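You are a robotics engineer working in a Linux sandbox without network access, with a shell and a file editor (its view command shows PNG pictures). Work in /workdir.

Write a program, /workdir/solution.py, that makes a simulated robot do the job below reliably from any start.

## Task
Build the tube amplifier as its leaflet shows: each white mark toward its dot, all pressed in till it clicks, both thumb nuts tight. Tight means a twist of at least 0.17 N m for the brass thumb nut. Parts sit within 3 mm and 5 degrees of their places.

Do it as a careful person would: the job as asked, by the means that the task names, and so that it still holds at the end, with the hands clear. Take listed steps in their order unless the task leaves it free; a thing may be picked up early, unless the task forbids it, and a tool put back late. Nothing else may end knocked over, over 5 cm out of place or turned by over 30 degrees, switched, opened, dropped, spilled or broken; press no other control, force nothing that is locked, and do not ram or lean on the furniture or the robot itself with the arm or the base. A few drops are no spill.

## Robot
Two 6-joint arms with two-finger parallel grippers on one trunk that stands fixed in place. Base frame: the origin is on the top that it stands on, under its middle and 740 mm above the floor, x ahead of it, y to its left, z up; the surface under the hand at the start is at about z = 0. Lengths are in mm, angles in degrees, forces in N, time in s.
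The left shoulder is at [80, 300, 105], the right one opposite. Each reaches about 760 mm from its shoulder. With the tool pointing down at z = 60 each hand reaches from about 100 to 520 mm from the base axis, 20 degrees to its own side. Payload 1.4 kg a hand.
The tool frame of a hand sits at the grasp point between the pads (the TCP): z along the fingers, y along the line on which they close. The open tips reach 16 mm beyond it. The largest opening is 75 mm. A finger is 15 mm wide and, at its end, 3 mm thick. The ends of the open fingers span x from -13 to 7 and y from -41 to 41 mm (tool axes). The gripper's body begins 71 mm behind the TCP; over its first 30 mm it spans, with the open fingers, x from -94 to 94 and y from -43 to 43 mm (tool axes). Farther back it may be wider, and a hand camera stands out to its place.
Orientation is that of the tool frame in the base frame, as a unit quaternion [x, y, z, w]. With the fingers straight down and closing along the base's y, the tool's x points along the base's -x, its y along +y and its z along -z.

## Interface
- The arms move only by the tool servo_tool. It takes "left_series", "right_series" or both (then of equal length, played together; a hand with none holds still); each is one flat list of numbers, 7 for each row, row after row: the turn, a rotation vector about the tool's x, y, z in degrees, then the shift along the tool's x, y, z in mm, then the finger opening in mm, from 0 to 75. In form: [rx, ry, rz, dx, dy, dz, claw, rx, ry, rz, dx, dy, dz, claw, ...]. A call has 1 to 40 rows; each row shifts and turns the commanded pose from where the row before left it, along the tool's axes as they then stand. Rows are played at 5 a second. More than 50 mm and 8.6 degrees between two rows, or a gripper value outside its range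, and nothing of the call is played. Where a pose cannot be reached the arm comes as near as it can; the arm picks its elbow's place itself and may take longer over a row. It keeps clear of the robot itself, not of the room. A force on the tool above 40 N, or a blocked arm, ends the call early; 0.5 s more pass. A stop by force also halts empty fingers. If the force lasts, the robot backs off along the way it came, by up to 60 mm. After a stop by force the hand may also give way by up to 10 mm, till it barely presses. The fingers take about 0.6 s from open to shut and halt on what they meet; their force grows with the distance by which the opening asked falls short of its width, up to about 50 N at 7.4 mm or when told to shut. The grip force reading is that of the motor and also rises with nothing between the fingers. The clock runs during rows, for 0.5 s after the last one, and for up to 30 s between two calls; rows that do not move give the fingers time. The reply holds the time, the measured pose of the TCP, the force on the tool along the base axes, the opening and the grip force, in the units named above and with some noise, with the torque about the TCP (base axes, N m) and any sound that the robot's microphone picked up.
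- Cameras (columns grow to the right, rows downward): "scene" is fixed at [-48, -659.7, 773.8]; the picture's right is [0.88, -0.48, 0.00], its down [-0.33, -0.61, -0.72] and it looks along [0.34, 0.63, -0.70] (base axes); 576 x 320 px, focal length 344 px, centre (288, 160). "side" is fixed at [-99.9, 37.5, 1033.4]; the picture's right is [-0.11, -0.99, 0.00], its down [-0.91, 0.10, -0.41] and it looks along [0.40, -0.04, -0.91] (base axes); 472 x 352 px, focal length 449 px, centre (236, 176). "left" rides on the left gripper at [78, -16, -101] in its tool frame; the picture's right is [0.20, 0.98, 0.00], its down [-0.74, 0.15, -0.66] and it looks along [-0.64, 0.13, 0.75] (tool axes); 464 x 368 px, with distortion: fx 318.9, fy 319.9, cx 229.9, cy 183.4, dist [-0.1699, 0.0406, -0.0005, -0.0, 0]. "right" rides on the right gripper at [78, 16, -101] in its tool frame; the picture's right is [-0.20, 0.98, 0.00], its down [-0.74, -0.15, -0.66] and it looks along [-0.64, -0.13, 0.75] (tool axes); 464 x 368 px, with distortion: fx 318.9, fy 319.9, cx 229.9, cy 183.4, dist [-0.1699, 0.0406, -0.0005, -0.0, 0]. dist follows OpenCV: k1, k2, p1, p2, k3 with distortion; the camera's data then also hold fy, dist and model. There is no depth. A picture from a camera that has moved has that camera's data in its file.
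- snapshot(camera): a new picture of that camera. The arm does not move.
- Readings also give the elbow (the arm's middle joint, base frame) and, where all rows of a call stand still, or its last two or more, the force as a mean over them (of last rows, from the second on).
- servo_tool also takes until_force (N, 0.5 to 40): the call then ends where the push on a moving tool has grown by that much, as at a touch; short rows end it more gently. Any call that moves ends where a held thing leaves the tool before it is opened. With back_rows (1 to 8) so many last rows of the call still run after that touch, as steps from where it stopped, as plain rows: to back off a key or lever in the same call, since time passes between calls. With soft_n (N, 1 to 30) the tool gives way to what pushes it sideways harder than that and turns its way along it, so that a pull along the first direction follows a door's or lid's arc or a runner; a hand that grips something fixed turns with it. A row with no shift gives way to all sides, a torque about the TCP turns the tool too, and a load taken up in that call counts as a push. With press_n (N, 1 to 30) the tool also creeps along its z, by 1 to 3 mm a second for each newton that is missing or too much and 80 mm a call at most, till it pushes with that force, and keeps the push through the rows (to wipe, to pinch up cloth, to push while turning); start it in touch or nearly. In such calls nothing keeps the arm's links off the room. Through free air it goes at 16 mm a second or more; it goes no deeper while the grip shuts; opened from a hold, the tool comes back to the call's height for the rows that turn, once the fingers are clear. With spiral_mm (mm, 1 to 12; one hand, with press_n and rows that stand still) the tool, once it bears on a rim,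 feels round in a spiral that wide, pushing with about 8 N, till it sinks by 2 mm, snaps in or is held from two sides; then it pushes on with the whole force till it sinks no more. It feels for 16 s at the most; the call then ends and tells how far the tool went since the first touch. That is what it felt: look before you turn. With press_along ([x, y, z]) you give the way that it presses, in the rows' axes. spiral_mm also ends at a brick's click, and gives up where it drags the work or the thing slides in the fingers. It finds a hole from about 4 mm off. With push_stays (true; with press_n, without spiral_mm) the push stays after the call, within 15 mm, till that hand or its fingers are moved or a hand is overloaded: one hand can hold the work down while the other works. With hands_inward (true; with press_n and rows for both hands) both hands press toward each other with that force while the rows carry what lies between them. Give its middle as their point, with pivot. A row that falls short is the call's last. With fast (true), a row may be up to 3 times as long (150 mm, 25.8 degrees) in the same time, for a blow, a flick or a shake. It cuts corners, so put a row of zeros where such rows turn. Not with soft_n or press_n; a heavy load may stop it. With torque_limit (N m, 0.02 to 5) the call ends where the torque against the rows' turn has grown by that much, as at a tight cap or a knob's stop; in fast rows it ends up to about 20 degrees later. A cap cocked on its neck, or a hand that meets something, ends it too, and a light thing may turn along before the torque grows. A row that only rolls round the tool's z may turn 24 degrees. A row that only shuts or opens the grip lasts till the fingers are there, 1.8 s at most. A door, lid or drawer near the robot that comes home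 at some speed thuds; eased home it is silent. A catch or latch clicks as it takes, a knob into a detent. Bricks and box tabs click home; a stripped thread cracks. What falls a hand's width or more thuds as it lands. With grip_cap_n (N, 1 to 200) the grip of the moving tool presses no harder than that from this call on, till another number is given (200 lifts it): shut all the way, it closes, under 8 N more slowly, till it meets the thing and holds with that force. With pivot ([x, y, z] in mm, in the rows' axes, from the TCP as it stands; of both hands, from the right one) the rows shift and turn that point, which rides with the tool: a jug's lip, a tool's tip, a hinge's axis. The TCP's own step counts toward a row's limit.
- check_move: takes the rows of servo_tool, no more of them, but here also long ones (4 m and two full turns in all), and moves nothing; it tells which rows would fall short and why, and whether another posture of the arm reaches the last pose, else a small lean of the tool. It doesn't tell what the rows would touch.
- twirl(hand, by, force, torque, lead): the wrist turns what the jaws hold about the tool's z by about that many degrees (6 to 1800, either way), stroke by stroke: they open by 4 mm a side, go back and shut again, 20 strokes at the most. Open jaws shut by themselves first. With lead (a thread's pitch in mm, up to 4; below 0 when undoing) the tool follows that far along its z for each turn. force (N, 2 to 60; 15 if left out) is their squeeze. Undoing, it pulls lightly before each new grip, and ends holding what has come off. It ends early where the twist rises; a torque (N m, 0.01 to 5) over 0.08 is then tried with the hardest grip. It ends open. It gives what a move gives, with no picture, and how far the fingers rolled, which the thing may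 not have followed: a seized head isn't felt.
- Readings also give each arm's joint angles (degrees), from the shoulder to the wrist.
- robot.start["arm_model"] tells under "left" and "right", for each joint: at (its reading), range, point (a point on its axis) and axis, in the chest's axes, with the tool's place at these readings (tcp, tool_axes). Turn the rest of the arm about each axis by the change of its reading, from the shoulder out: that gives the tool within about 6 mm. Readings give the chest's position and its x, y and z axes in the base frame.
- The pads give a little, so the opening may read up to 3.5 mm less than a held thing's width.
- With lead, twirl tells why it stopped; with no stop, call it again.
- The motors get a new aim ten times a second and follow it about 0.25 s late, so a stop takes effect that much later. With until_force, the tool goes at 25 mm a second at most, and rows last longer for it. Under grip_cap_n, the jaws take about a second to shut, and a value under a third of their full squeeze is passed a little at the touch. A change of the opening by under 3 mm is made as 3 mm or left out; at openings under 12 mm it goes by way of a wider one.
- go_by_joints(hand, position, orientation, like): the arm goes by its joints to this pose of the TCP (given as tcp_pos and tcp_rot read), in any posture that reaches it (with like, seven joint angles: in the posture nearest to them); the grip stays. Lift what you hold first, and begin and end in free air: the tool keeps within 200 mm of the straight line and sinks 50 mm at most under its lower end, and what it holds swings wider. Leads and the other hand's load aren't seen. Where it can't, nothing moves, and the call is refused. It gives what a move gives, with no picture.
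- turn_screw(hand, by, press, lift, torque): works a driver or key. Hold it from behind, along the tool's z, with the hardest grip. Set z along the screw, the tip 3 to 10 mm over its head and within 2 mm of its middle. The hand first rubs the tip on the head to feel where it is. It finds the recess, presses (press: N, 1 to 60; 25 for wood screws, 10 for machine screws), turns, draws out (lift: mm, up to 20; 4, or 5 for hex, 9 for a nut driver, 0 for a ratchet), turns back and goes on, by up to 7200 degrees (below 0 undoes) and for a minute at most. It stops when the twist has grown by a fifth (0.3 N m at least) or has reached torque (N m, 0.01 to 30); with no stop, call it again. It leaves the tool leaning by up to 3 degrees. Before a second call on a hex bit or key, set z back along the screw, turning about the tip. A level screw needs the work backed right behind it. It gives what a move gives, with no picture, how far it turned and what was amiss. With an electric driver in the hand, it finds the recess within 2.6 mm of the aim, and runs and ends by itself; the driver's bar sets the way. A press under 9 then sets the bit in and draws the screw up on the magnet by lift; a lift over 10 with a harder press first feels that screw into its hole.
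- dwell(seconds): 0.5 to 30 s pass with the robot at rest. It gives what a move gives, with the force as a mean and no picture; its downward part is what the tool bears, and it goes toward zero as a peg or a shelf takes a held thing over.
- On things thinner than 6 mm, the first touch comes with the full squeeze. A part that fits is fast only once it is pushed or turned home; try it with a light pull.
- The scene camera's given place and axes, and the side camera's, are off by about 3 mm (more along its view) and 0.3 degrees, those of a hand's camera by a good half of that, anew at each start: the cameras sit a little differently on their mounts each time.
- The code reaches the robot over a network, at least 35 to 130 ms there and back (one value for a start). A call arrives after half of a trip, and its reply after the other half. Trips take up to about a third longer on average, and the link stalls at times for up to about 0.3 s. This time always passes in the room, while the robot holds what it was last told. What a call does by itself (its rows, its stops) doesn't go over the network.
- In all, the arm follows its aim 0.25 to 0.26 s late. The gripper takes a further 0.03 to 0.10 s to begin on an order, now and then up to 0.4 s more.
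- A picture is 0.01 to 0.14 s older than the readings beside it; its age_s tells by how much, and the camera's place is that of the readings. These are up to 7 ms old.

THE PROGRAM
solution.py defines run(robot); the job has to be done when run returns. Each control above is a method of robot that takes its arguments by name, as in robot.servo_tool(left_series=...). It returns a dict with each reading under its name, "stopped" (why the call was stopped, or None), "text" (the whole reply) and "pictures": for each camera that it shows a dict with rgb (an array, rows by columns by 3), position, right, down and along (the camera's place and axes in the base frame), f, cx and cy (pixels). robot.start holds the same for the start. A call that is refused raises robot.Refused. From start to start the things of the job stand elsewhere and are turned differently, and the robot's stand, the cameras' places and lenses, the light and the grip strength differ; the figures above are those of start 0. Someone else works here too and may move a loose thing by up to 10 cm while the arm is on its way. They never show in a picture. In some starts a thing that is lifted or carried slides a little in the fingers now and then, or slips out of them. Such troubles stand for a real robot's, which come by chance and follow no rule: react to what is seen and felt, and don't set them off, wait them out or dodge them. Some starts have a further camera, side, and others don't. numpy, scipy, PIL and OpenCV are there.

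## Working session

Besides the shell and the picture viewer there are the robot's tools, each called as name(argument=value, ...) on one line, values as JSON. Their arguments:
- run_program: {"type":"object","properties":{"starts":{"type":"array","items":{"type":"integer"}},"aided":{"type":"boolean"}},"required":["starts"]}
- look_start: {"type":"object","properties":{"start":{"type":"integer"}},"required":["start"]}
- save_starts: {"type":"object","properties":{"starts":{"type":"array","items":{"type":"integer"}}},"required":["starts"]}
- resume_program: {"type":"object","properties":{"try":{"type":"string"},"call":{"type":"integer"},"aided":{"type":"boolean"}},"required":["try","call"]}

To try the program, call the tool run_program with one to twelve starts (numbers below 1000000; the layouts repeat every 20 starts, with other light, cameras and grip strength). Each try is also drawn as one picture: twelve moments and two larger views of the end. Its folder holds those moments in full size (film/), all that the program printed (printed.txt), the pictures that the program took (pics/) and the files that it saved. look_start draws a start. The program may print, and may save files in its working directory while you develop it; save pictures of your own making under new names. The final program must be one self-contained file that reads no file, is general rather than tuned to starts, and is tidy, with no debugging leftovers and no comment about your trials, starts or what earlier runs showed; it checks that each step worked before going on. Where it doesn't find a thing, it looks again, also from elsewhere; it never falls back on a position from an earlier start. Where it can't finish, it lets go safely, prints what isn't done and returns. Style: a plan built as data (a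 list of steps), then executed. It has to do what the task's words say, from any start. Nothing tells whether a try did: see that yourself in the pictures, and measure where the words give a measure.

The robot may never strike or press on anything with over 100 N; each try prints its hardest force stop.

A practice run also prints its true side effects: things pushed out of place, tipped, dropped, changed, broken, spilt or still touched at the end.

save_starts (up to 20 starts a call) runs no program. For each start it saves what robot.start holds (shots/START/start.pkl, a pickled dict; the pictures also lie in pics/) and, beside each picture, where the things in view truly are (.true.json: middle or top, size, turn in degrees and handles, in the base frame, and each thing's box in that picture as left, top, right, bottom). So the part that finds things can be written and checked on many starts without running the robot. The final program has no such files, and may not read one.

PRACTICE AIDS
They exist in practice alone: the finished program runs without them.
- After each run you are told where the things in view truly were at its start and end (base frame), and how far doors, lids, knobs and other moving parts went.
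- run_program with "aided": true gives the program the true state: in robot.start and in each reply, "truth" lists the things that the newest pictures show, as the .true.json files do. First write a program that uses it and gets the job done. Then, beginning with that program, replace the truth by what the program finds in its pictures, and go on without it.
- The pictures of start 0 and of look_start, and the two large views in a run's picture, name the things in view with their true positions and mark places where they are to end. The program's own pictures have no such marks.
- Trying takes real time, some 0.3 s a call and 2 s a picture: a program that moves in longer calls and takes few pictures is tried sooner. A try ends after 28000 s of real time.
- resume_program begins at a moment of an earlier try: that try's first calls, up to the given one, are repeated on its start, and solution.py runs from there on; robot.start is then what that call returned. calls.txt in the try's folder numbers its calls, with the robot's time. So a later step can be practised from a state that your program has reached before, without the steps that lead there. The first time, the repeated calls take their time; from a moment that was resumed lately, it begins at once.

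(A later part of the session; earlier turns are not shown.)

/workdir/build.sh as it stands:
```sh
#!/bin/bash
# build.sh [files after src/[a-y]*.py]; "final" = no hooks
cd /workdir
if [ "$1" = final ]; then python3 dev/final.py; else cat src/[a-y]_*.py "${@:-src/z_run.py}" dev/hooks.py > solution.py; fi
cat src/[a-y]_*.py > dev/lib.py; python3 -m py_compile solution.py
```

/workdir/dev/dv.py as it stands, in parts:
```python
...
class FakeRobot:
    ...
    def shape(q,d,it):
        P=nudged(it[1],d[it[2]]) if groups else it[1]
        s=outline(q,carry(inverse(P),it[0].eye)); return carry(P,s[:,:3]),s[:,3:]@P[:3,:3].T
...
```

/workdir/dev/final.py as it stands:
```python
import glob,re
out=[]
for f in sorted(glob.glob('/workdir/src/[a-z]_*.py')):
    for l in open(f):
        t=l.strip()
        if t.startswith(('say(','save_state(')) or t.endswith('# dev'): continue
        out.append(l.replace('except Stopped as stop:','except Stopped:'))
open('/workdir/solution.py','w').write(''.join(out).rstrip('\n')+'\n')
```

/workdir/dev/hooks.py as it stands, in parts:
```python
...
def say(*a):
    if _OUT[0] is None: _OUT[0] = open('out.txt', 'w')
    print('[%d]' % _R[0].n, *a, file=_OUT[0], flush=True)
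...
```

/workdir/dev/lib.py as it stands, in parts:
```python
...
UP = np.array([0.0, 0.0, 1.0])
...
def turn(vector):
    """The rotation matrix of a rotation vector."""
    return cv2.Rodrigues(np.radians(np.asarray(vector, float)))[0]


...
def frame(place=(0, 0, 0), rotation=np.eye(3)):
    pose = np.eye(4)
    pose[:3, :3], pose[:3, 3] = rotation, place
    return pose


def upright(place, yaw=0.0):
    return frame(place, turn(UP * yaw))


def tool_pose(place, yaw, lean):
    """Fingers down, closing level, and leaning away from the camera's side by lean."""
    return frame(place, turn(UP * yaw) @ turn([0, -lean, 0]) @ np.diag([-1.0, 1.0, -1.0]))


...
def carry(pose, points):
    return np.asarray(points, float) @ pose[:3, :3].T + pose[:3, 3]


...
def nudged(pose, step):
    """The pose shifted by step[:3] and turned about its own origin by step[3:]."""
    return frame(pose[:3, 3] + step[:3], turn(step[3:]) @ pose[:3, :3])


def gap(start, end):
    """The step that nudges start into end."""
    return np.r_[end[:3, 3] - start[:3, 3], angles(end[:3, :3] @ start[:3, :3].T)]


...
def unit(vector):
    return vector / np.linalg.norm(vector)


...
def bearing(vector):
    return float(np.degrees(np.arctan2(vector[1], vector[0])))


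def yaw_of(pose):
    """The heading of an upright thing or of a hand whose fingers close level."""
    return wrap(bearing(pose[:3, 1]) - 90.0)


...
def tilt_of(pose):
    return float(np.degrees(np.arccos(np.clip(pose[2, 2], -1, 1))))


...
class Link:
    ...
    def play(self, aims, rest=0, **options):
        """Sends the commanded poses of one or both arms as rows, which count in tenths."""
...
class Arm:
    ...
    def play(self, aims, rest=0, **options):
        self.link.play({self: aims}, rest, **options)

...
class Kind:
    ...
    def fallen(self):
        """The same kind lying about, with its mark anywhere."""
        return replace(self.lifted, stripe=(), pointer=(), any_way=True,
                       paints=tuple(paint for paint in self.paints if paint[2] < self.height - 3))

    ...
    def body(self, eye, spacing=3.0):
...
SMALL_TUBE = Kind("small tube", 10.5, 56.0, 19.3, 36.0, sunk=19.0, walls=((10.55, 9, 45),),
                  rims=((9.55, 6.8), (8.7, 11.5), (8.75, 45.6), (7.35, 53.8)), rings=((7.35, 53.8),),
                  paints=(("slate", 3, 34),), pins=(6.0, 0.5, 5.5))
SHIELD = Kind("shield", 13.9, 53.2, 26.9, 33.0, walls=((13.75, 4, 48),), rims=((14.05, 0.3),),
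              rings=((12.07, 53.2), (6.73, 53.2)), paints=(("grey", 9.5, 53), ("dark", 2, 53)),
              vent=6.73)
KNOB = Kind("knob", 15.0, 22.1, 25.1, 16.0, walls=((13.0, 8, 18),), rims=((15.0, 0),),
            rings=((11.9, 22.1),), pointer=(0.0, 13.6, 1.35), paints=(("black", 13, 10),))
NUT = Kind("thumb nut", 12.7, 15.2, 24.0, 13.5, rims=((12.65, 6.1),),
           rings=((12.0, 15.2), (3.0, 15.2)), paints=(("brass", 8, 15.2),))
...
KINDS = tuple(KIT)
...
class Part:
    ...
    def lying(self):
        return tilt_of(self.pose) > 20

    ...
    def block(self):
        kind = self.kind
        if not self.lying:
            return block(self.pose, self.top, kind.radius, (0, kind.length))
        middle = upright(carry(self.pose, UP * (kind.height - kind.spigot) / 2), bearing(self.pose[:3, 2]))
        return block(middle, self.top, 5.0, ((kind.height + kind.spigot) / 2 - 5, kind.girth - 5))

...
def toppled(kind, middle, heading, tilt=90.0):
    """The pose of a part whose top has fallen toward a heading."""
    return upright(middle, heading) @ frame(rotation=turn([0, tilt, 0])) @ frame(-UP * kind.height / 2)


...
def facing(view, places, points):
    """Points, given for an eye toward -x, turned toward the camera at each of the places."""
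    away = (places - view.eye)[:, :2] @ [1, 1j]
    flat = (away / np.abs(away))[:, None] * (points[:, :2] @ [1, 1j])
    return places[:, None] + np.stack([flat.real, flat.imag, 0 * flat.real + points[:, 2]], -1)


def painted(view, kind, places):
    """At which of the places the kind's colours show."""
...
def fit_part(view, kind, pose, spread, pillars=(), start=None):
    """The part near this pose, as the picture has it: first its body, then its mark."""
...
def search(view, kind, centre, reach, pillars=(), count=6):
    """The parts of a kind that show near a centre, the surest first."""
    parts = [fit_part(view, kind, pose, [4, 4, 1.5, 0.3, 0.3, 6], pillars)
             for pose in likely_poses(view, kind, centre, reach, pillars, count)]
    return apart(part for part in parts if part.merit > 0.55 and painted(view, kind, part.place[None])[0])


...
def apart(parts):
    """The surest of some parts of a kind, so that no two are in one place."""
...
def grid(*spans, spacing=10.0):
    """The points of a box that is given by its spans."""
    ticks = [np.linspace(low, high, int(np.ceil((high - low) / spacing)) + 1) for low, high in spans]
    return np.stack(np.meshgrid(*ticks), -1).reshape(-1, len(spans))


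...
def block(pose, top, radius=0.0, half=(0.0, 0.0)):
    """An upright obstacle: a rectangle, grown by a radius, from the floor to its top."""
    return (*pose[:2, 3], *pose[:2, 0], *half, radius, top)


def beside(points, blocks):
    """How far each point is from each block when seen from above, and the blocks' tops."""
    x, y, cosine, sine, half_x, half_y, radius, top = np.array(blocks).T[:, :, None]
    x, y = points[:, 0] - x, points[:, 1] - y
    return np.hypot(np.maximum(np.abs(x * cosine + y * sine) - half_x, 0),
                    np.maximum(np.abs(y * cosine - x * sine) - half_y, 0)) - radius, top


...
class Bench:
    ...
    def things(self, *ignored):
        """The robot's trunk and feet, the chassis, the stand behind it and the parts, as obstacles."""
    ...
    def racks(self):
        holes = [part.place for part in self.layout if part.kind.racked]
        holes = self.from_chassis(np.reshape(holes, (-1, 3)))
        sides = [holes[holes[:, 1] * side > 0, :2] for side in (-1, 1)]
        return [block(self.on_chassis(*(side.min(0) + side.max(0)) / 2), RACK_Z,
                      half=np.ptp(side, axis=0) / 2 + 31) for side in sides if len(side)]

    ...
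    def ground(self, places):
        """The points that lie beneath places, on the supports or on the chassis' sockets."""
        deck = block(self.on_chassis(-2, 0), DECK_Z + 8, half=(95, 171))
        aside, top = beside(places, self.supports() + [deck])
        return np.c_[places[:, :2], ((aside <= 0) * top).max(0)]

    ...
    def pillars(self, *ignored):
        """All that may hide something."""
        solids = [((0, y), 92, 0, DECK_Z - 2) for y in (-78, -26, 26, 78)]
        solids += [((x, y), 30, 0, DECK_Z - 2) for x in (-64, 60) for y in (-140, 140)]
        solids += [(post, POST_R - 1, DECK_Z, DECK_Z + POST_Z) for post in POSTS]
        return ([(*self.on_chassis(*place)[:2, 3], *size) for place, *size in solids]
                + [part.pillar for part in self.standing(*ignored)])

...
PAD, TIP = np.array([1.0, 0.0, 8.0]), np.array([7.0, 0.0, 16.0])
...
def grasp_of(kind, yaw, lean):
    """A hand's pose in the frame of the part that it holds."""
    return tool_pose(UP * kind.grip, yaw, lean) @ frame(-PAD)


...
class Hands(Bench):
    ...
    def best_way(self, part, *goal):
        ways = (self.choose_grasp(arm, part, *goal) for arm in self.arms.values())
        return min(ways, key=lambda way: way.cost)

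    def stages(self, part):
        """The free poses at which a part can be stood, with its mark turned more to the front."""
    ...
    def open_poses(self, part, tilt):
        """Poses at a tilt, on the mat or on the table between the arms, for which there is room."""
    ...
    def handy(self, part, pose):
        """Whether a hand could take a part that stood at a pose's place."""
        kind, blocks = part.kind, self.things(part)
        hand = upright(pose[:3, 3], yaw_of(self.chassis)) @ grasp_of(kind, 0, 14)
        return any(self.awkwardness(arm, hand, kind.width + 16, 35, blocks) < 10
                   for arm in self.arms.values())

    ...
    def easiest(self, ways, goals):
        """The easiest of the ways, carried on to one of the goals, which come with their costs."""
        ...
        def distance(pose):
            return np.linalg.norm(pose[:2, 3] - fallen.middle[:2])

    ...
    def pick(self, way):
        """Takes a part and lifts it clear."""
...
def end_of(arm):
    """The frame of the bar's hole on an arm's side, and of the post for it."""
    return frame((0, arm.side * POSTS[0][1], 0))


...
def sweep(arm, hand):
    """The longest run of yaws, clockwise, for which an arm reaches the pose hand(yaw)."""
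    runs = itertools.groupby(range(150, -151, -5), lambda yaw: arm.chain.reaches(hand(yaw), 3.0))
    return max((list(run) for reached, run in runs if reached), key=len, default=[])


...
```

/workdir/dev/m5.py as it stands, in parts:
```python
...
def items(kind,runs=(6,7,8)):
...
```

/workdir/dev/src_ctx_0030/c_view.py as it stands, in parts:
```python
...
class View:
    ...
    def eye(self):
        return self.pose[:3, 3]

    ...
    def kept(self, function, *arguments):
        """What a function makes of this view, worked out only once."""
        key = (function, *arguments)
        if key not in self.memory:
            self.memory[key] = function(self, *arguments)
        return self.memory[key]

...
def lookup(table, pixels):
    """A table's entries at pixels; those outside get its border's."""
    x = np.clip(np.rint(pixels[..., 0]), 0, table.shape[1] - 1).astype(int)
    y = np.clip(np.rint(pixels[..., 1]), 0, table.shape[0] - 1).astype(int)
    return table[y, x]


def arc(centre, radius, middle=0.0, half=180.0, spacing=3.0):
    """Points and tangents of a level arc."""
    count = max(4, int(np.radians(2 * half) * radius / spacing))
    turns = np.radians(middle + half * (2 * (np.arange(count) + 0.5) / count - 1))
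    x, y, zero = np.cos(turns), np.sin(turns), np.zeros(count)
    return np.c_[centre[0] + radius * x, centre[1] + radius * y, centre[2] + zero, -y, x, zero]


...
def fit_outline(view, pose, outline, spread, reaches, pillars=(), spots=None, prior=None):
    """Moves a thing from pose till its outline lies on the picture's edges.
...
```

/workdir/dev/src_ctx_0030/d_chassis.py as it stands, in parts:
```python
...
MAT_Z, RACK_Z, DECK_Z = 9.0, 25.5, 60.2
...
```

```bash
cd /workdir; ./p <<'E'
sub('b_arm','''        if joints is None or true is None or min(self.margin(joints), self.margin(true) + 1.5) < margin:
            return False
''','''        if joints is None or true is None:
            return False
        if self.margin(joints) < margin or self.margin(true) < margin - 1.5:
            return False
''')
sub('b_arm','''                rows = series[arm.name + "_series"] = []
''','''                rows = []
''')
sub('b_arm','''                    rows += row.tolist()
''','''                    rows += row.tolist()
                series[arm.name + "_series"] = rows
''')
sub('c_view','''        colours = cv2.remap(self.image, flat, None, cv2.INTER_CUBIC, borderMode=cv2.BORDER_REPLICATE)
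''','''        colours = cv2.remap(self.image, flat, None, cv2.INTER_CUBIC,
                            borderMode=cv2.BORDER_REPLICATE)
''')
sub('e_parts','''                middle += rounding * (abs(facing[1]) * one + abs(facing[0]) * other) / np.hypot(*facing)
''','''                middle += rounding * unit(abs(facing[1]) * one + abs(facing[0]) * other)
''')
sub('e_parts','''                  rims=((9.55, 6.8), (8.7, 11.5), (8.75, 45.6), (7.35, 53.8)), rings=((7.35, 53.8),),
                  paints=''','''                  rims=((9.55, 6.8), (8.7, 11.5), (8.75, 45.6), (7.35, 53.8)),
                  rings=((7.35, 53.8),), paints=''')
sub('e_parts','''           holes=((0, 8.8), (32.5, 8.8), (-32.5, 8.8), (65, 8.8), (-65, 8.8), (125, 3.8), (-125, 3.8)))''','''           holes=((0, 8.8), (32.5, 8.8), (-32.5, 8.8), (65, 8.8), (-65, 8.8),
                  (125, 3.8), (-125, 3.8)))''')
sub('e_parts','''NUT: 2, KNOB: 2, SHIELD: 3,
       SMALL_TUBE: 3}''','''NUT: 2, KNOB: 2,
       SHIELD: 3, SMALL_TUBE: 3}''')
sub('e_parts','''        middle = upright(carry(self.pose, UP * (kind.height - kind.spigot) / 2), bearing(self.pose[:3, 2]))
        return block(middle, self.top, 5.0, ((kind.height + kind.spigot) / 2 - 5, kind.girth - 5))''','''        half = (kind.height + kind.spigot) / 2
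        middle = upright(carry(self.pose, UP * (kind.height - half)), self.heading)
        return block(middle, self.top, 5.0, (half - 5, kind.girth - 5))''')
sub('e_parts','''    @property
    def model(self):''','''    @property
    def heading(self):
        """Where its top points when it is lying."""
        return bearing(self.pose[:3, 2])

    @property
    def model(self):''')
sub('e_parts','''        return Part(self.kind, toppled(self.kind, self.middle, bearing(-self.pose[:3, 2]),
                                       180 - tilt_of(self.pose)))''','''        pose = toppled(self.kind, self.middle, self.heading + 180, 180 - tilt_of(self.pose))
        return Part(self.kind, pose)''')
sub('e_parts','''    return upright(middle, heading) @ frame(rotation=turn([0, tilt, 0])) @ frame(-UP * kind.height / 2)''','''    return frame(middle, turn(UP * heading) @ turn([0, tilt, 0])) @ frame(-UP * kind.height / 2)''')
sub('e_search','''        pixels = view.pixels(facing(view, places, arc(UP * height, radius, 180, 60, radius / 3)[:, :3]))
''','''        front = arc(UP * height, radius, 180, 60, radius / 3)[:, :3]
        pixels = view.pixels(facing(view, places, front))
''')
sub('e_search','''def fit_part(view, kind, pose, spread, pillars=(), start=None):''','''def fit_part(view, kind, pose, spread, pillars=()):''')
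sub('e_search','''    fit = fit_outline(view, pose if start is None else start, kind.body, spread, (5, 4, 3, 2), pillars,
                      prior=pose)
''','''    fit = fit_outline(view, pose, kind.body, spread, (5, 4, 3, 2), pillars)
''')
sub('e_search','''    merit = fit.support * min(1.0, fit.count / (0.6 * whole)) - 0.1 * (kind.marked and turned is None)
''','''    merit = fit.support * min(1.0, fit.count / (0.6 * whole))
    merit -= 0.1 * (kind.marked and turned is None)
''')
sub('e_search','''    return apart(part for part in parts if part.merit > 0.55 and painted(view, kind, part.place[None])[0])''','''    return apart(part for part in parts
                 if part.merit > 0.55 and painted(view, kind, part.place[None])[0])''')
sub('e_search','''    fit = fit_outline(view, pose @ middle,
                      lambda eye: kind.fallen.body(carry(middle, eye)) - np.r_[middle[:3, 3], 0, 0, 0],
''','''    rise = np.r_[middle[:3, 3], 0, 0, 0]
    fit = fit_outline(view, pose @ middle, lambda eye: kind.fallen.body(carry(middle, eye)) - rise,
''')
sub('e_search','''        merit -= 0.3 * ((lookup(view.kept(paint_map, paint), pixels) & seen).sum() < 0.3 * seen.sum())
''','''        if (lookup(view.kept(paint_map, paint), pixels) & seen).sum() < 0.3 * seen.sum():
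            merit -= 0.3
''')
sub('e_search','''        if all(np.linalg.norm((part.middle - other.middle)[:2]) > 1.4 * part.kind.radius for other in kept):
''','''        if all(np.linalg.norm((part.middle - other.middle)[:2]) > 1.4 * part.kind.radius
               for other in kept):
''')
sub('f_space','''    ticks = [np.linspace(low, high, int(np.ceil((high - low) / spacing)) + 1) for low, high in spans]
''','''    ticks = [np.linspace(low, high, int(np.ceil((high - low) / spacing)) + 1)
             for low, high in spans]
''')
sub('f_space','''    points = [grid((-94, 7), (-50, 50), (-63, -63)), grid((-94, 7), (-43, 43), (-100, -100), spacing=20),
''','''    points = [grid((-94, 7), (-50, 50), (-63, -63)),
              grid((-94, 7), (-43, 43), (-100, -100), spacing=20),
''')
sub('f_space','''    return float(np.where(outside > 0, outside, np.minimum(np.maximum(aside, above), above / 4)).min())''','''    inside = np.minimum(np.maximum(aside, above), above / 4)
    return float(np.where(outside > 0, outside, inside).min())''')
sub('f_space','''    for margin, place, more in itertools.product(margins, places, np.arange(lean, max(60, lean + 7), 3)):
''','''    leans = np.arange(lean, max(60, lean + 7), 3)
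    for margin, place, more in itertools.product(margins, places, leans):
''')
sub('g_bench','''"""The robot's trunk and feet, the chassis, the stand behind it and the parts, as obstacles."""''','''"""The robot, the chassis, the stand behind it and the parts, as obstacles."""''')
sub('g_bench','''        floor = max([MAT_Z] + [kind.stands + kind.height + 5 for kind in filter(self.lacking, KINDS)])
        return self.things(*ignored) + self.racks() + [block(np.eye(4), floor, half=(2000, 2000))]''','''        unseen = [kind.stands + kind.height + 5 for kind in filter(self.lacking, KINDS)]
        floor = block(np.eye(4), max(unseen, default=MAT_Z), half=(2000, 2000))
        return self.things(*ignored) + self.racks() + [floor]''')
sub('g_bench','''"""The parts of a kind, other than the known ones, that these views show standing at a height."""''','''"""The parts of a kind, other than the known ones, that these views show on a level."""''')
sub('g_bench','''            found = search(view, kind, np.r_[centre[:2], level], 240 if near is None else 130, self.pillars())
''','''            reach = 240 if near is None else 130
            found = search(view, kind, np.r_[centre[:2], level], reach, self.pillars())
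''')
sub('g_bench','''        self.layout = self.layout or [replace(part) for part in self.parts
                                      if abs(part.place[2] - part.kind.stands) < 6 and not part.lying]''','''        if not self.layout:
            self.layout = [replace(part) for part in self.parts
                           if abs(part.place[2] - part.kind.stands) < 6 and not part.lying]''')
sub('g_bench','along = bearing(part.pose[:3, 2]) - yaw_of(self.chassis)','along = part.heading - yaw_of(self.chassis)')
sub('h_hands','''        points, onward = (carry(view.tool, carry(swung, shape[:, :3] + step * shape[:, 3:]) + slides[:, None])
                          for step in (0, 0.5))
''','''        ends = (carry(swung, shape[:, :3] + step * shape[:, 3:]) for step in (0, 0.5))
        points, onward = (carry(view.tool, end + slides[:, None]) for end in ends)
''')
sub('h_hands','''        places = [place for place in places if beside(place[None], others)[0].min() > kind.radius + 8]
''','''        places = [place for place in places
                  if beside(place[None], others)[0].min() > kind.radius + 8]
''')
sub('h_hands','''        places = carry(self.chassis, np.vstack([grid((-180, 60), (-390, 390), (0, 0), spacing=30),
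                                                grid((-250, -220), (-150, 150), (0, 0), spacing=30)]))
''','''        mat = grid((-180, 60), (-390, 390), (0, 0), spacing=30)
        table = grid((-250, -220), (-150, 150), (0, 0), spacing=30)
        places = carry(self.chassis, np.vstack([mat, table]))
''')
sub('h_hands','''"""The ways in which a part can be taken from where it would lie, with the hand at these leans."""''','''"""The ways to take a part from where it would lie, with the hand at these leans."""''')
sub('h_hands','''        way = self.easiest(ways, [(0, pose) for pose in self.open_poses(part, tilt) if self.handy(part, pose)])
''','''        way = self.easiest(ways, [(0, pose) for pose in self.open_poses(part, tilt)
                                  if self.handy(part, pose)])
''')
sub('h_hands','''            ways = (self.best_way(part, stage, 30) for stage in self.stages(part) if distance(stage) > 130)
''','''            ways = (self.best_way(part, stage, 30)
                    for stage in self.stages(part) if distance(stage) > 130)
''')
sub('h_hands','''toppled(part.kind, flat, bearing(seen.pose[:3, 2])) if level''','''toppled(part.kind, flat, seen.heading) if level''')
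sub('h_hands','''            part.pose = upright(self.ground(way.goal[None, :3, 3])[0] + UP * part.kind.spigot, yaw_of(way.goal))
''','''            foot = self.ground(way.goal[None, :3, 3])[0]
            part.pose = upright(foot + UP * part.kind.spigot, yaw_of(way.goal))
''')
sub('h_hands','''"""Takes a part for a slot, after standing it up, turning or moving it where that is needed."""''','''"""Takes a part for a slot, after standing it up, turning or moving it if need be."""''')
sub('h_hands','''            way = next((way for way in (self.best_way(part, *goal) for part in ready) if way.arm), None)
            if way is not None:
                self.pick(way)
                return way
''','''            for part in ready:
                way = self.best_way(part, *goal)
                if way.arm:
                    self.pick(way)
                    return way
''')
sub('h_hands','''toppled(part.kind, middle, bearing(seen.pose[:3, 2]), tilt_of(part.pose))''','''toppled(part.kind, middle, seen.heading, tilt_of(part.pose))''')
sub('h_hands','''"""Steers the held part into its slot, till it rests there. Tells where its home truly is."""''','''"""Steers the held part into its slot, till it rests there. Tells where its home is."""''')
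sub('h_hands','''"""Presses on a fitted part's top with the finger tips, for where it slides in their grip."""''','''"""Presses on a fitted part's top with the finger tips, where no grip can slide."""''')
sub('h_hands','''            pose = tool_pose(top, yaw_of(self.chassis) + yaw, lean) @ frame(-TIP - (0, arm.middle, 0))
''','''            pose = tool_pose(top, yaw_of(self.chassis) + yaw, lean)
            pose = pose @ frame(-TIP - (0, arm.middle, 0))
''')
sub('i_guard','''"""The frame of the bar's hole on an arm's side as its view has it, near a known one; or None."""''','''"""The bar's hole on an arm's side as its view has it, near a known frame; or None."""''')
sub('i_guard','''        self.link.play({arm: [nudged(start, gap(start, end) * (i + 1) / count) for i in range(count)]
''','''        shares = np.arange(1, count + 1) / count
        self.link.play({arm: [nudged(start, gap(start, end) * share) for share in shares]
''')
sub('i_guard','''        return np.array([gap(home, arm.pose @ arm.hold @ end_of(arm)) for arm, home in homes.items()])''','''        return np.array([gap(home, arm.pose @ arm.hold @ end_of(arm))
                         for arm, home in homes.items()])''')
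sub('j_nuts','''    return max(range(28, 45, 4),
               key=lambda lean: min(21, len(sweep(arm, lambda yaw: nut @ grasp_of(NUT, yaw, lean)))))''','''    def room(lean):
        return min(21, len(sweep(arm, lambda yaw: nut @ grasp_of(NUT, yaw, lean))))

    return max(range(28, 45, 4), key=room)''')
sub('j_nuts','''"""Sets the held nut on its stud and turns it, till a light pull shows that it has caught."""''','''"""Sets the held nut on its stud and turns it, till a light pull finds it caught."""''')
E
grep -n "fit_part(" src/*.py | cut -c1-150; for f in src/*.py; do awk -v f=$(basename $f .py) 'length($0)>100 && $0 !~ /^ *say\(/ {print f":"FNR":"length($0)": "$0}' $f; done; sed -n 120,247p src/c_view.py; cat src/d_chassis.py
```

```text
src/e_search.py:113:def fit_part(view, kind, pose, spread, pillars=()):
src/e_search.py:128:    parts = [fit_part(view, kind, pose, [4, 4, 1.5, 0.3, 0.3, 6], pillars)
src/h_hands.py:63:    return fit_part(view, kind.lifted, pose, np.vstack([whiten, depth]), pillars)
src/h_hands.py:527:        fits = (fit_part(view, part.kind, shifted(home, UP * rise), [1, 1, 2, 1, 1, 3],
def arc(centre, radius, middle=0.0, half=180.0, spacing=3.0):
    """Points and tangents of a level arc."""
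    count = max(4, int(np.radians(2 * half) * radius / spacing))
    turns = np.radians(middle + half * (2 * (np.arange(count) + 0.5) / count - 1))
    x, y, zero = np.cos(turns), np.sin(turns), np.zeros(count)
    return np.c_[centre[0] + radius * x, centre[1] + radius * y, centre[2] + zero, -y, x, zero]


def stroke(start, end, spacing=3.0):
    """Points and tangents of a straight line."""
    start, end = np.array(start, float), np.array(end, float)
    length = np.linalg.norm(end - start)
    count = max(1, int(length / spacing))
    points = start + (end - start) * ((np.arange(count) + 0.5) / count)[:, None]
    return np.c_[points, np.tile((end - start) / length, (count, 1))]


def flanks(eye, centre, radius, low, high, spacing=3.0):
    """The two sides of an upright cylinder as the eye sees them."""
    toward = eye[:2] - centre[:2]
    half = np.degrees(np.arccos(min(1.0, radius / np.linalg.norm(toward))))
    sides = [np.r_[centre[:2], 0] + turn(UP * (bearing(toward) + s * half))[:, 0] * radius
             for s in (-1, 1)]
    return np.vstack([stroke(side + UP * low, side + UP * high, spacing) for side in sides])


def near_rim(eye, centre, radius, half=80.0, spacing=3.0):
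    return arc(centre, radius, bearing(eye[:2] - centre[:2]), half, spacing)


def far_rim(eye, centre, radius, half=85.0, spacing=3.0):
    return arc(centre, radius, bearing(eye[:2] - centre[:2]) + 180, half, spacing)


def hidden(eye, points, pillars):
    """Which points lie behind upright cylinders (x, y, radius, low, high)."""
    covered = np.zeros(points.shape[:-1], bool)
    sight = points - eye
    square = (sight[..., :2] ** 2).sum(-1) + 1e-9
    for x, y, radius, low, high in pillars:
        nearest = sight[..., :2] @ ([x, y] - eye[:2]) / square
        spread = nearest ** 2 - (np.sum(([x, y] - eye[:2]) ** 2) - radius ** 2) / square
        half = np.sqrt(np.maximum(spread, 0))
        enter, leave = np.maximum(nearest - half, 0), np.minimum(nearest + half, 1)
        first, last = eye[2] + sight[..., 2] * enter, eye[2] + sight[..., 2] * leave
        covered |= ((leave > enter) & (np.minimum(first, last) < high)
                    & (np.maximum(first, last) > low))
    return covered


@dataclass
class Fit:
    pose: np.ndarray
    support: float = 0.0
    count: int = 0
    weight: np.ndarray = None


def fit_outline(view, pose, outline, spread, reaches, pillars=(), spots=None, prior=None):
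    """Moves a thing from pose till its outline lies on the picture's edges.

    outline(eye) gives points and tangents in the thing's frame. spread tells how far the thing
    may lie from the prior pose: six deviations, or a whitening matrix. spots pairs points of
    the thing with the pixels that may show them.
    """
    prior = pose if prior is None else prior
    whiten = np.diag(1 / np.asarray(spread, float)) if np.ndim(spread) == 1 else spread
    marks, blobs = spots if spots and len(spots[1]) else (np.zeros((0, 3)), np.zeros((1, 2)))
    fit = Fit(pose)
    for reach in reaches:
        shape = outline(carry(inverse(fit.pose), view.eye))
        points = carry(fit.pose, shape[:, :3])
        seen = view.shows(view.pixels(points)) & ~hidden(view.eye, points, pillars)
        if seen.sum() < 8:
            return Fit(pose)
        found, normal, strength = view.edges(points[seen], shape[seen, 3:] @ fit.pose[:3, :3].T,
                                             reach)
        trust = np.clip(strength - 0.3, 0, 1)
        apart = np.linalg.norm(view.pixels(carry(fit.pose, marks))[:, None] - blobs, axis=2)
        close = apart.min(1) < 1.5 * reach
        model = np.vstack([shape[seen, :3], marks[close], marks[close]])
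        found = np.vstack([found] + [blobs[apart.argmin(1)[close]]] * 2)
        normal = np.vstack([normal, np.repeat(np.eye(2), close.sum(), 0)])
        trust = np.r_[trust, np.full(2 * close.sum(), 10.0)]

        def misses(moved):
            return ((view.pixels(carry(moved, model)) - found) * normal).sum(1)

        steps = np.eye(6) * 0.01
        slopes = np.array([misses(nudged(fit.pose, step)) for step in steps]).T
        slopes = (slopes - misses(fit.pose)[:, None]) / 0.01
        for _ in range(5):
            miss = misses(fit.pose)
            weights = trust / (1 + (miss / (0.25 * reach)) ** 2) / (0.4 + 0.2 * reach) ** 2
            fit.weight = slopes.T @ (slopes * weights[:, None])
            pull = slopes.T @ (weights * miss) + whiten.T @ whiten @ gap(prior, fit.pose)
            fit.pose = nudged(fit.pose, -np.linalg.solve(fit.weight + whiten.T @ whiten, pull))
        on_edge = (np.abs(misses(fit.pose)) < 1.0) & (trust > 0.2)
        fit.count = int(on_edge.sum())
        fit.support = float(on_edge.mean())
    return fit


def white_dots(view):
    """The pixels of small white spots on a reddish ground."""
    light = view.image.min(2)
    ground = cv2.morphologyEx(light, cv2.MORPH_OPEN,
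                              cv2.getStructuringElement(cv2.MORPH_ELLIPSE, (25, 25)))
    ground = np.minimum(ground, cv2.medianBlur(light.astype(np.uint8), 31))
    peak = cv2.dilate(light, np.ones((5, 5), np.uint8))
    bright = (light > (peak + ground) / 2) & (peak > 1.5 * ground + 20)
    dots = []
    for x, y, w, h, area in cv2.connectedComponentsWithStats(bright.astype(np.uint8))[2][1:]:
        window = np.s_[y - 3:y + h + 3, x - 3:x + w + 3]
        if (not 8 <= area <= 450 or area < 0.58 * w * h or max(w, h) > 2.4 * min(w, h)
                or min(x, y) < 3 or light[window].shape != (h + 6, w + 6)):
            continue
        patch = view.image[window]
        ring = np.r_[patch[0], patch[-1], patch[:, 0], patch[:, -1]]
        around, top = np.median(ring, 0), light[window].max()
        if (around[0] < 1.1 * around[1]
                or np.percentile(ring.min(1), 92) > 0.7 * around.min() + 0.3 * top):
            continue
        mass = np.clip((light[window] - around.min()) / (top - around.min()) * 2.5 - 0.75, 0, 1)
        rows, columns = np.mgrid[window]
        dots.append([(mass * columns).sum() / mass.sum(), (mass * rows).sum() / mass.sum()])
    return np.array(dots).reshape(-1, 2)

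# ---------------------------------------------------------------- the chassis

# The kit's measures. The chassis' frame lies on its top at the middle socket, x to the rear.
MAT_Z, RACK_Z, DECK_Z = 9.0, 25.5, 60.2
DOTS = np.array([(32, 115, 0), (39, 40, 0), (39, -40, 0), (32, -115, 0), (-21, 65, 0), (-21, 0, 0),
                 (-21, -65, 0), (-42.5, 125, 0), (-42.5, -125, 0)], float)
SOCKETS = [(60, 115), (60, 40), (60, -40), (60, -115), (0, 65), (0, 0), (0, -65)]
COLLARS = [(-61.5, 56), (-61.5, 0), (-61.5, -56)]
SHAFTS = [(-63.3, 125), (-63.3, -125)]
POSTS = [(0, 125), (0, -125)]
SOCKET_R, SOCKET_Z = 16.75, 14.6
FLANGE_R, FLANGE_Z, COLLAR_R, COLLAR_Z = 16.0, 6.75, 11.35, 18.85
SHAFT_R, SHAFT_Z = 2.8, 15.3
POST_R, POST_Z, STUD_R, STUD_Z = 6.9, 114.0, 3.0, 126.0


def chassis_outline(eye, covered=()):
    """The edges of the sockets, collars and posts; covered names those that hold a part."""
    shapes = []
    for socket in SOCKETS:
        shapes += [near_rim(eye, np.r_[socket, 0], SOCKET_R, 70),
                   flanks(eye, np.array(socket), SOCKET_R, 2, SOCKET_Z - 2)]
        if socket not in covered:
            shapes.append(far_rim(eye, np.r_[socket, SOCKET_Z], SOCKET_R))
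    for collar in COLLARS:
        shapes.append(near_rim(eye, np.r_[collar, FLANGE_Z], FLANGE_R, 100))
        if collar not in covered:
            shapes.append(arc(np.r_[collar, COLLAR_Z], COLLAR_R))
    shapes += [flanks(eye, np.array(post), POST_R, 8, POST_Z - 5, 8) for post in POSTS]
    return np.vstack(shapes)


def chassis_guesses(view, dots):
    """Poses of the chassis that put three or more of its dots on dots in the picture."""
    flat = view.at_height(dots, DECK_Z)
    near = np.linalg.norm(flat - view.eye, axis=1) < 480
    dots, seen, known = dots[near], flat[near, :2] @ [1, 1j], DOTS[:, :2] @ [1, 1j]
    matches = {}
    for i, j in itertools.combinations(range(len(seen)), 2):
        for a, b in itertools.permutations(range(len(known)), 2):
            factor = (seen[i] - seen[j]) / (known[a] - known[b])
            if abs(abs(factor) - 1) > 0.3 or abs(np.angle(factor, deg=True)) > 50:
                continue
            origin = seen[i] - factor * known[a]
            apart = np.abs((known * factor + origin)[:, None] - seen)
            pairs = tuple((k, apart[k].argmin()) for k in np.flatnonzero(apart.min(1) < 11))
            if len(pairs) >= 3:
                matches[pairs] = upright([origin.real, origin.imag, DECK_Z],
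                                         np.angle(factor, deg=True))
    guesses = []
    for pairs in sorted(matches, key=len, reverse=True)[:25]:
        marks, blobs = (list(indices) for indices in zip(*pairs))

        def misses(step):
            moved = view.pixels(carry(nudged(matches[pairs], step), DOTS[marks]))
            return np.r_[(moved - dots[blobs]).ravel() / 0.5, step / [99, 99, 20, 4, 4, 99]]

        step = minimise(misses, np.zeros(6), 6, 1.0)
        pose = nudged(matches[pairs], step)
        apart = np.linalg.norm(view.pixels(carry(pose, DOTS))[:, None] - dots, axis=2).min(1)
        if tilt_of(pose) < 12:
            guesses.append(((apart < 1.5).sum() - np.abs(misses(step)).sum() / 50, pose))
    return [pose for _, pose in sorted(guesses, key=lambda guess: -guess[0])[:3]]


def find_chassis(view, pillars=(), covered=()):
    """The chassis' pose as this view has it, with no earlier knowledge; or None."""
    dots = white_dots(view)
    fits = [fit_outline(view, pose, lambda eye: chassis_outline(eye, covered),
                        [30, 30, 20, 4, 4, 10], (5, 3, 2), pillars, (DOTS, dots))
            for pose in chassis_guesses(view, dots)]
    fits = [fit for fit in fits if fit.support > 0.55 and fit.count > 70]
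    return max(fits, key=lambda fit: fit.count, default=None)


def track_chassis(view, pose, doubt=1.0, pillars=(), covered=()):
    """The chassis' pose as this view has it, near a known one; or None."""
    fit = fit_outline(view, pose, lambda eye: chassis_outline(eye, covered),
                      doubt * np.array([2, 2, 1.5, 0.4, 0.4, 0.5]), (8 * doubt ** 0.5, 5, 3, 2),
                      pillars, (DOTS, white_dots(view)))
    return fit if fit.support > 0.55 and fit.count > 30 else None


def calibrate(arms, sightings):
    """Fits the arms' error models to views of the chassis.

    Gives the chassis' pose, and the hands of the views that agree with it.
    """
    size = len(Chain.SPREAD)
    first = sightings[0][0].pose @ sightings[0][1]

    def misses(values):
        chassis = upright([*values[-3:-1], DECK_Z], values[-1])
        errors = dict(zip(HANDS, values[:-3].reshape(2, size)))
        parts = [errors[hand] / Chain.SPREAD for hand in HANDS]
        for view, seen in sightings:
            arms[view.hand].place(view, errors[view.hand])
            parts.append(gap(view.pose, chassis @ inverse(seen)) / ([0.7] * 3 + [0.18] * 3))
        return np.concatenate(parts)

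    start = np.r_[[*arms["left"].chain.errors, *arms["right"].chain.errors], first[:2, 3],
                  yaw_of(first)]
    values = minimise(misses, start)
    for hand, errors in zip(HANDS, values[:-3].reshape(2, size)):
        arms[hand].chain.errors = errors
    worst = np.abs(misses(values)[2 * size:]).reshape(-1, 6).max(1)
    return (upright([*values[-3:-1], DECK_Z], values[-1]),
            [view.hand for (view, _), miss in zip(sightings, worst) if miss < 5])
```

```bash
cd /workdir; grep -l CRASH runs/04[2-6]*/out.txt; ./p <<'E'
sub('z_run','''    """Takes a step, and after trouble takes it again. Tells whether it worked."""''','''    """Takes a step, and again after trouble or a fit that broke down. Tells whether it worked."""''')
sub('z_run','except Trouble as trouble:','except (Trouble, np.linalg.LinAlgError) as trouble:')
E
./build.sh; cd dev; (OMP_NUM_THREADS=1 python3 plan1.py 3 > /tmp/after2.txt 2>&1; diff <(cut -c1-110 /tmp/after.txt) <(cut -c1-110 /tmp/after2.txt) | head -20; head -5 /tmp/after2.txt) & OMP_NUM_THREADS=1 python3 t_up2.py 6007 6010 6012 2>&1 | cut -c1-250; wait
```

```text
runs/045_start8002/out.txt
runs/045_start8005/out.txt
capaci [106, -324, -21] h-164 t34 | r3 y16 l22 > [-150, -390] y-30 l-12 t0 mark-120 | r19 y-60 l14 > [62, -378] y60 l14 t0 | r2 y-9 l14 OK y-9 15s
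transf [140, 474, -37] h82 t90 FAIL there is no way to hold the fallen transformer 1s
capaci [54, -434, -31] h97 t49 | r3 y-83 l21 > [-150, -390] y0 l-27 t0 mark-90 | r7 y-40 l14 > [62, -377] y50 l14 t0 | r2 y0 l10 OK y0 16s
1c1
< 3 53 trans:l 3 y18/0 l10 | trans:r 10 y22/0 l10 | capac:r 2 y16/10 l10 | capac:l 5 y4/0 l18 | power:l 5 y-40/-
---
> 3 51 trans:l 3 y18/0 l10 | trans:r 10 y22/0 l10 | capac:r 2 y16/10 l10 | capac:l 5 y4/0 l18 | power:l 5 y-40/-
3 51 trans:l 3 y18/0 l10 | trans:r 10 y22/0 l10 | capac:r 2 y16/10 l10 | capac:l 5 y4/0 l18 | power:l 5 y-40/-30 l10 | recti:r 2 y18/-10 l14 | power:r 6 y-16/-10 l14 | small:r 8 y0/-10 l22 | small:l 7 y0/10 l22 | small:l 10 y0/0 l22 | shiel:l 7 y10/20 l22 | shiel:l 6 y0/0 l22 | shiel:r 8 y10/-10 l22 | knob:r 29 y-28/-10 l26 | knob:l 29 y-23/0 l26 | bar [(44, 30), (44, 30)] | thumb:r 28 y40/-30 l28 | (28 80..-30 | 28 85..-35) | thumb:r 4 y-30/90 l10 | -> [-150.   -0.] | thumb:l 26 y0/20 l28 | (28 20..-95 | 28 25..-100)
```

```bash
cd /workdir; ./build.sh final; cp solution.py dev/final_0110.py; grep -c "say(\|save_state\|# dev" solution.py
```

```text
0
```

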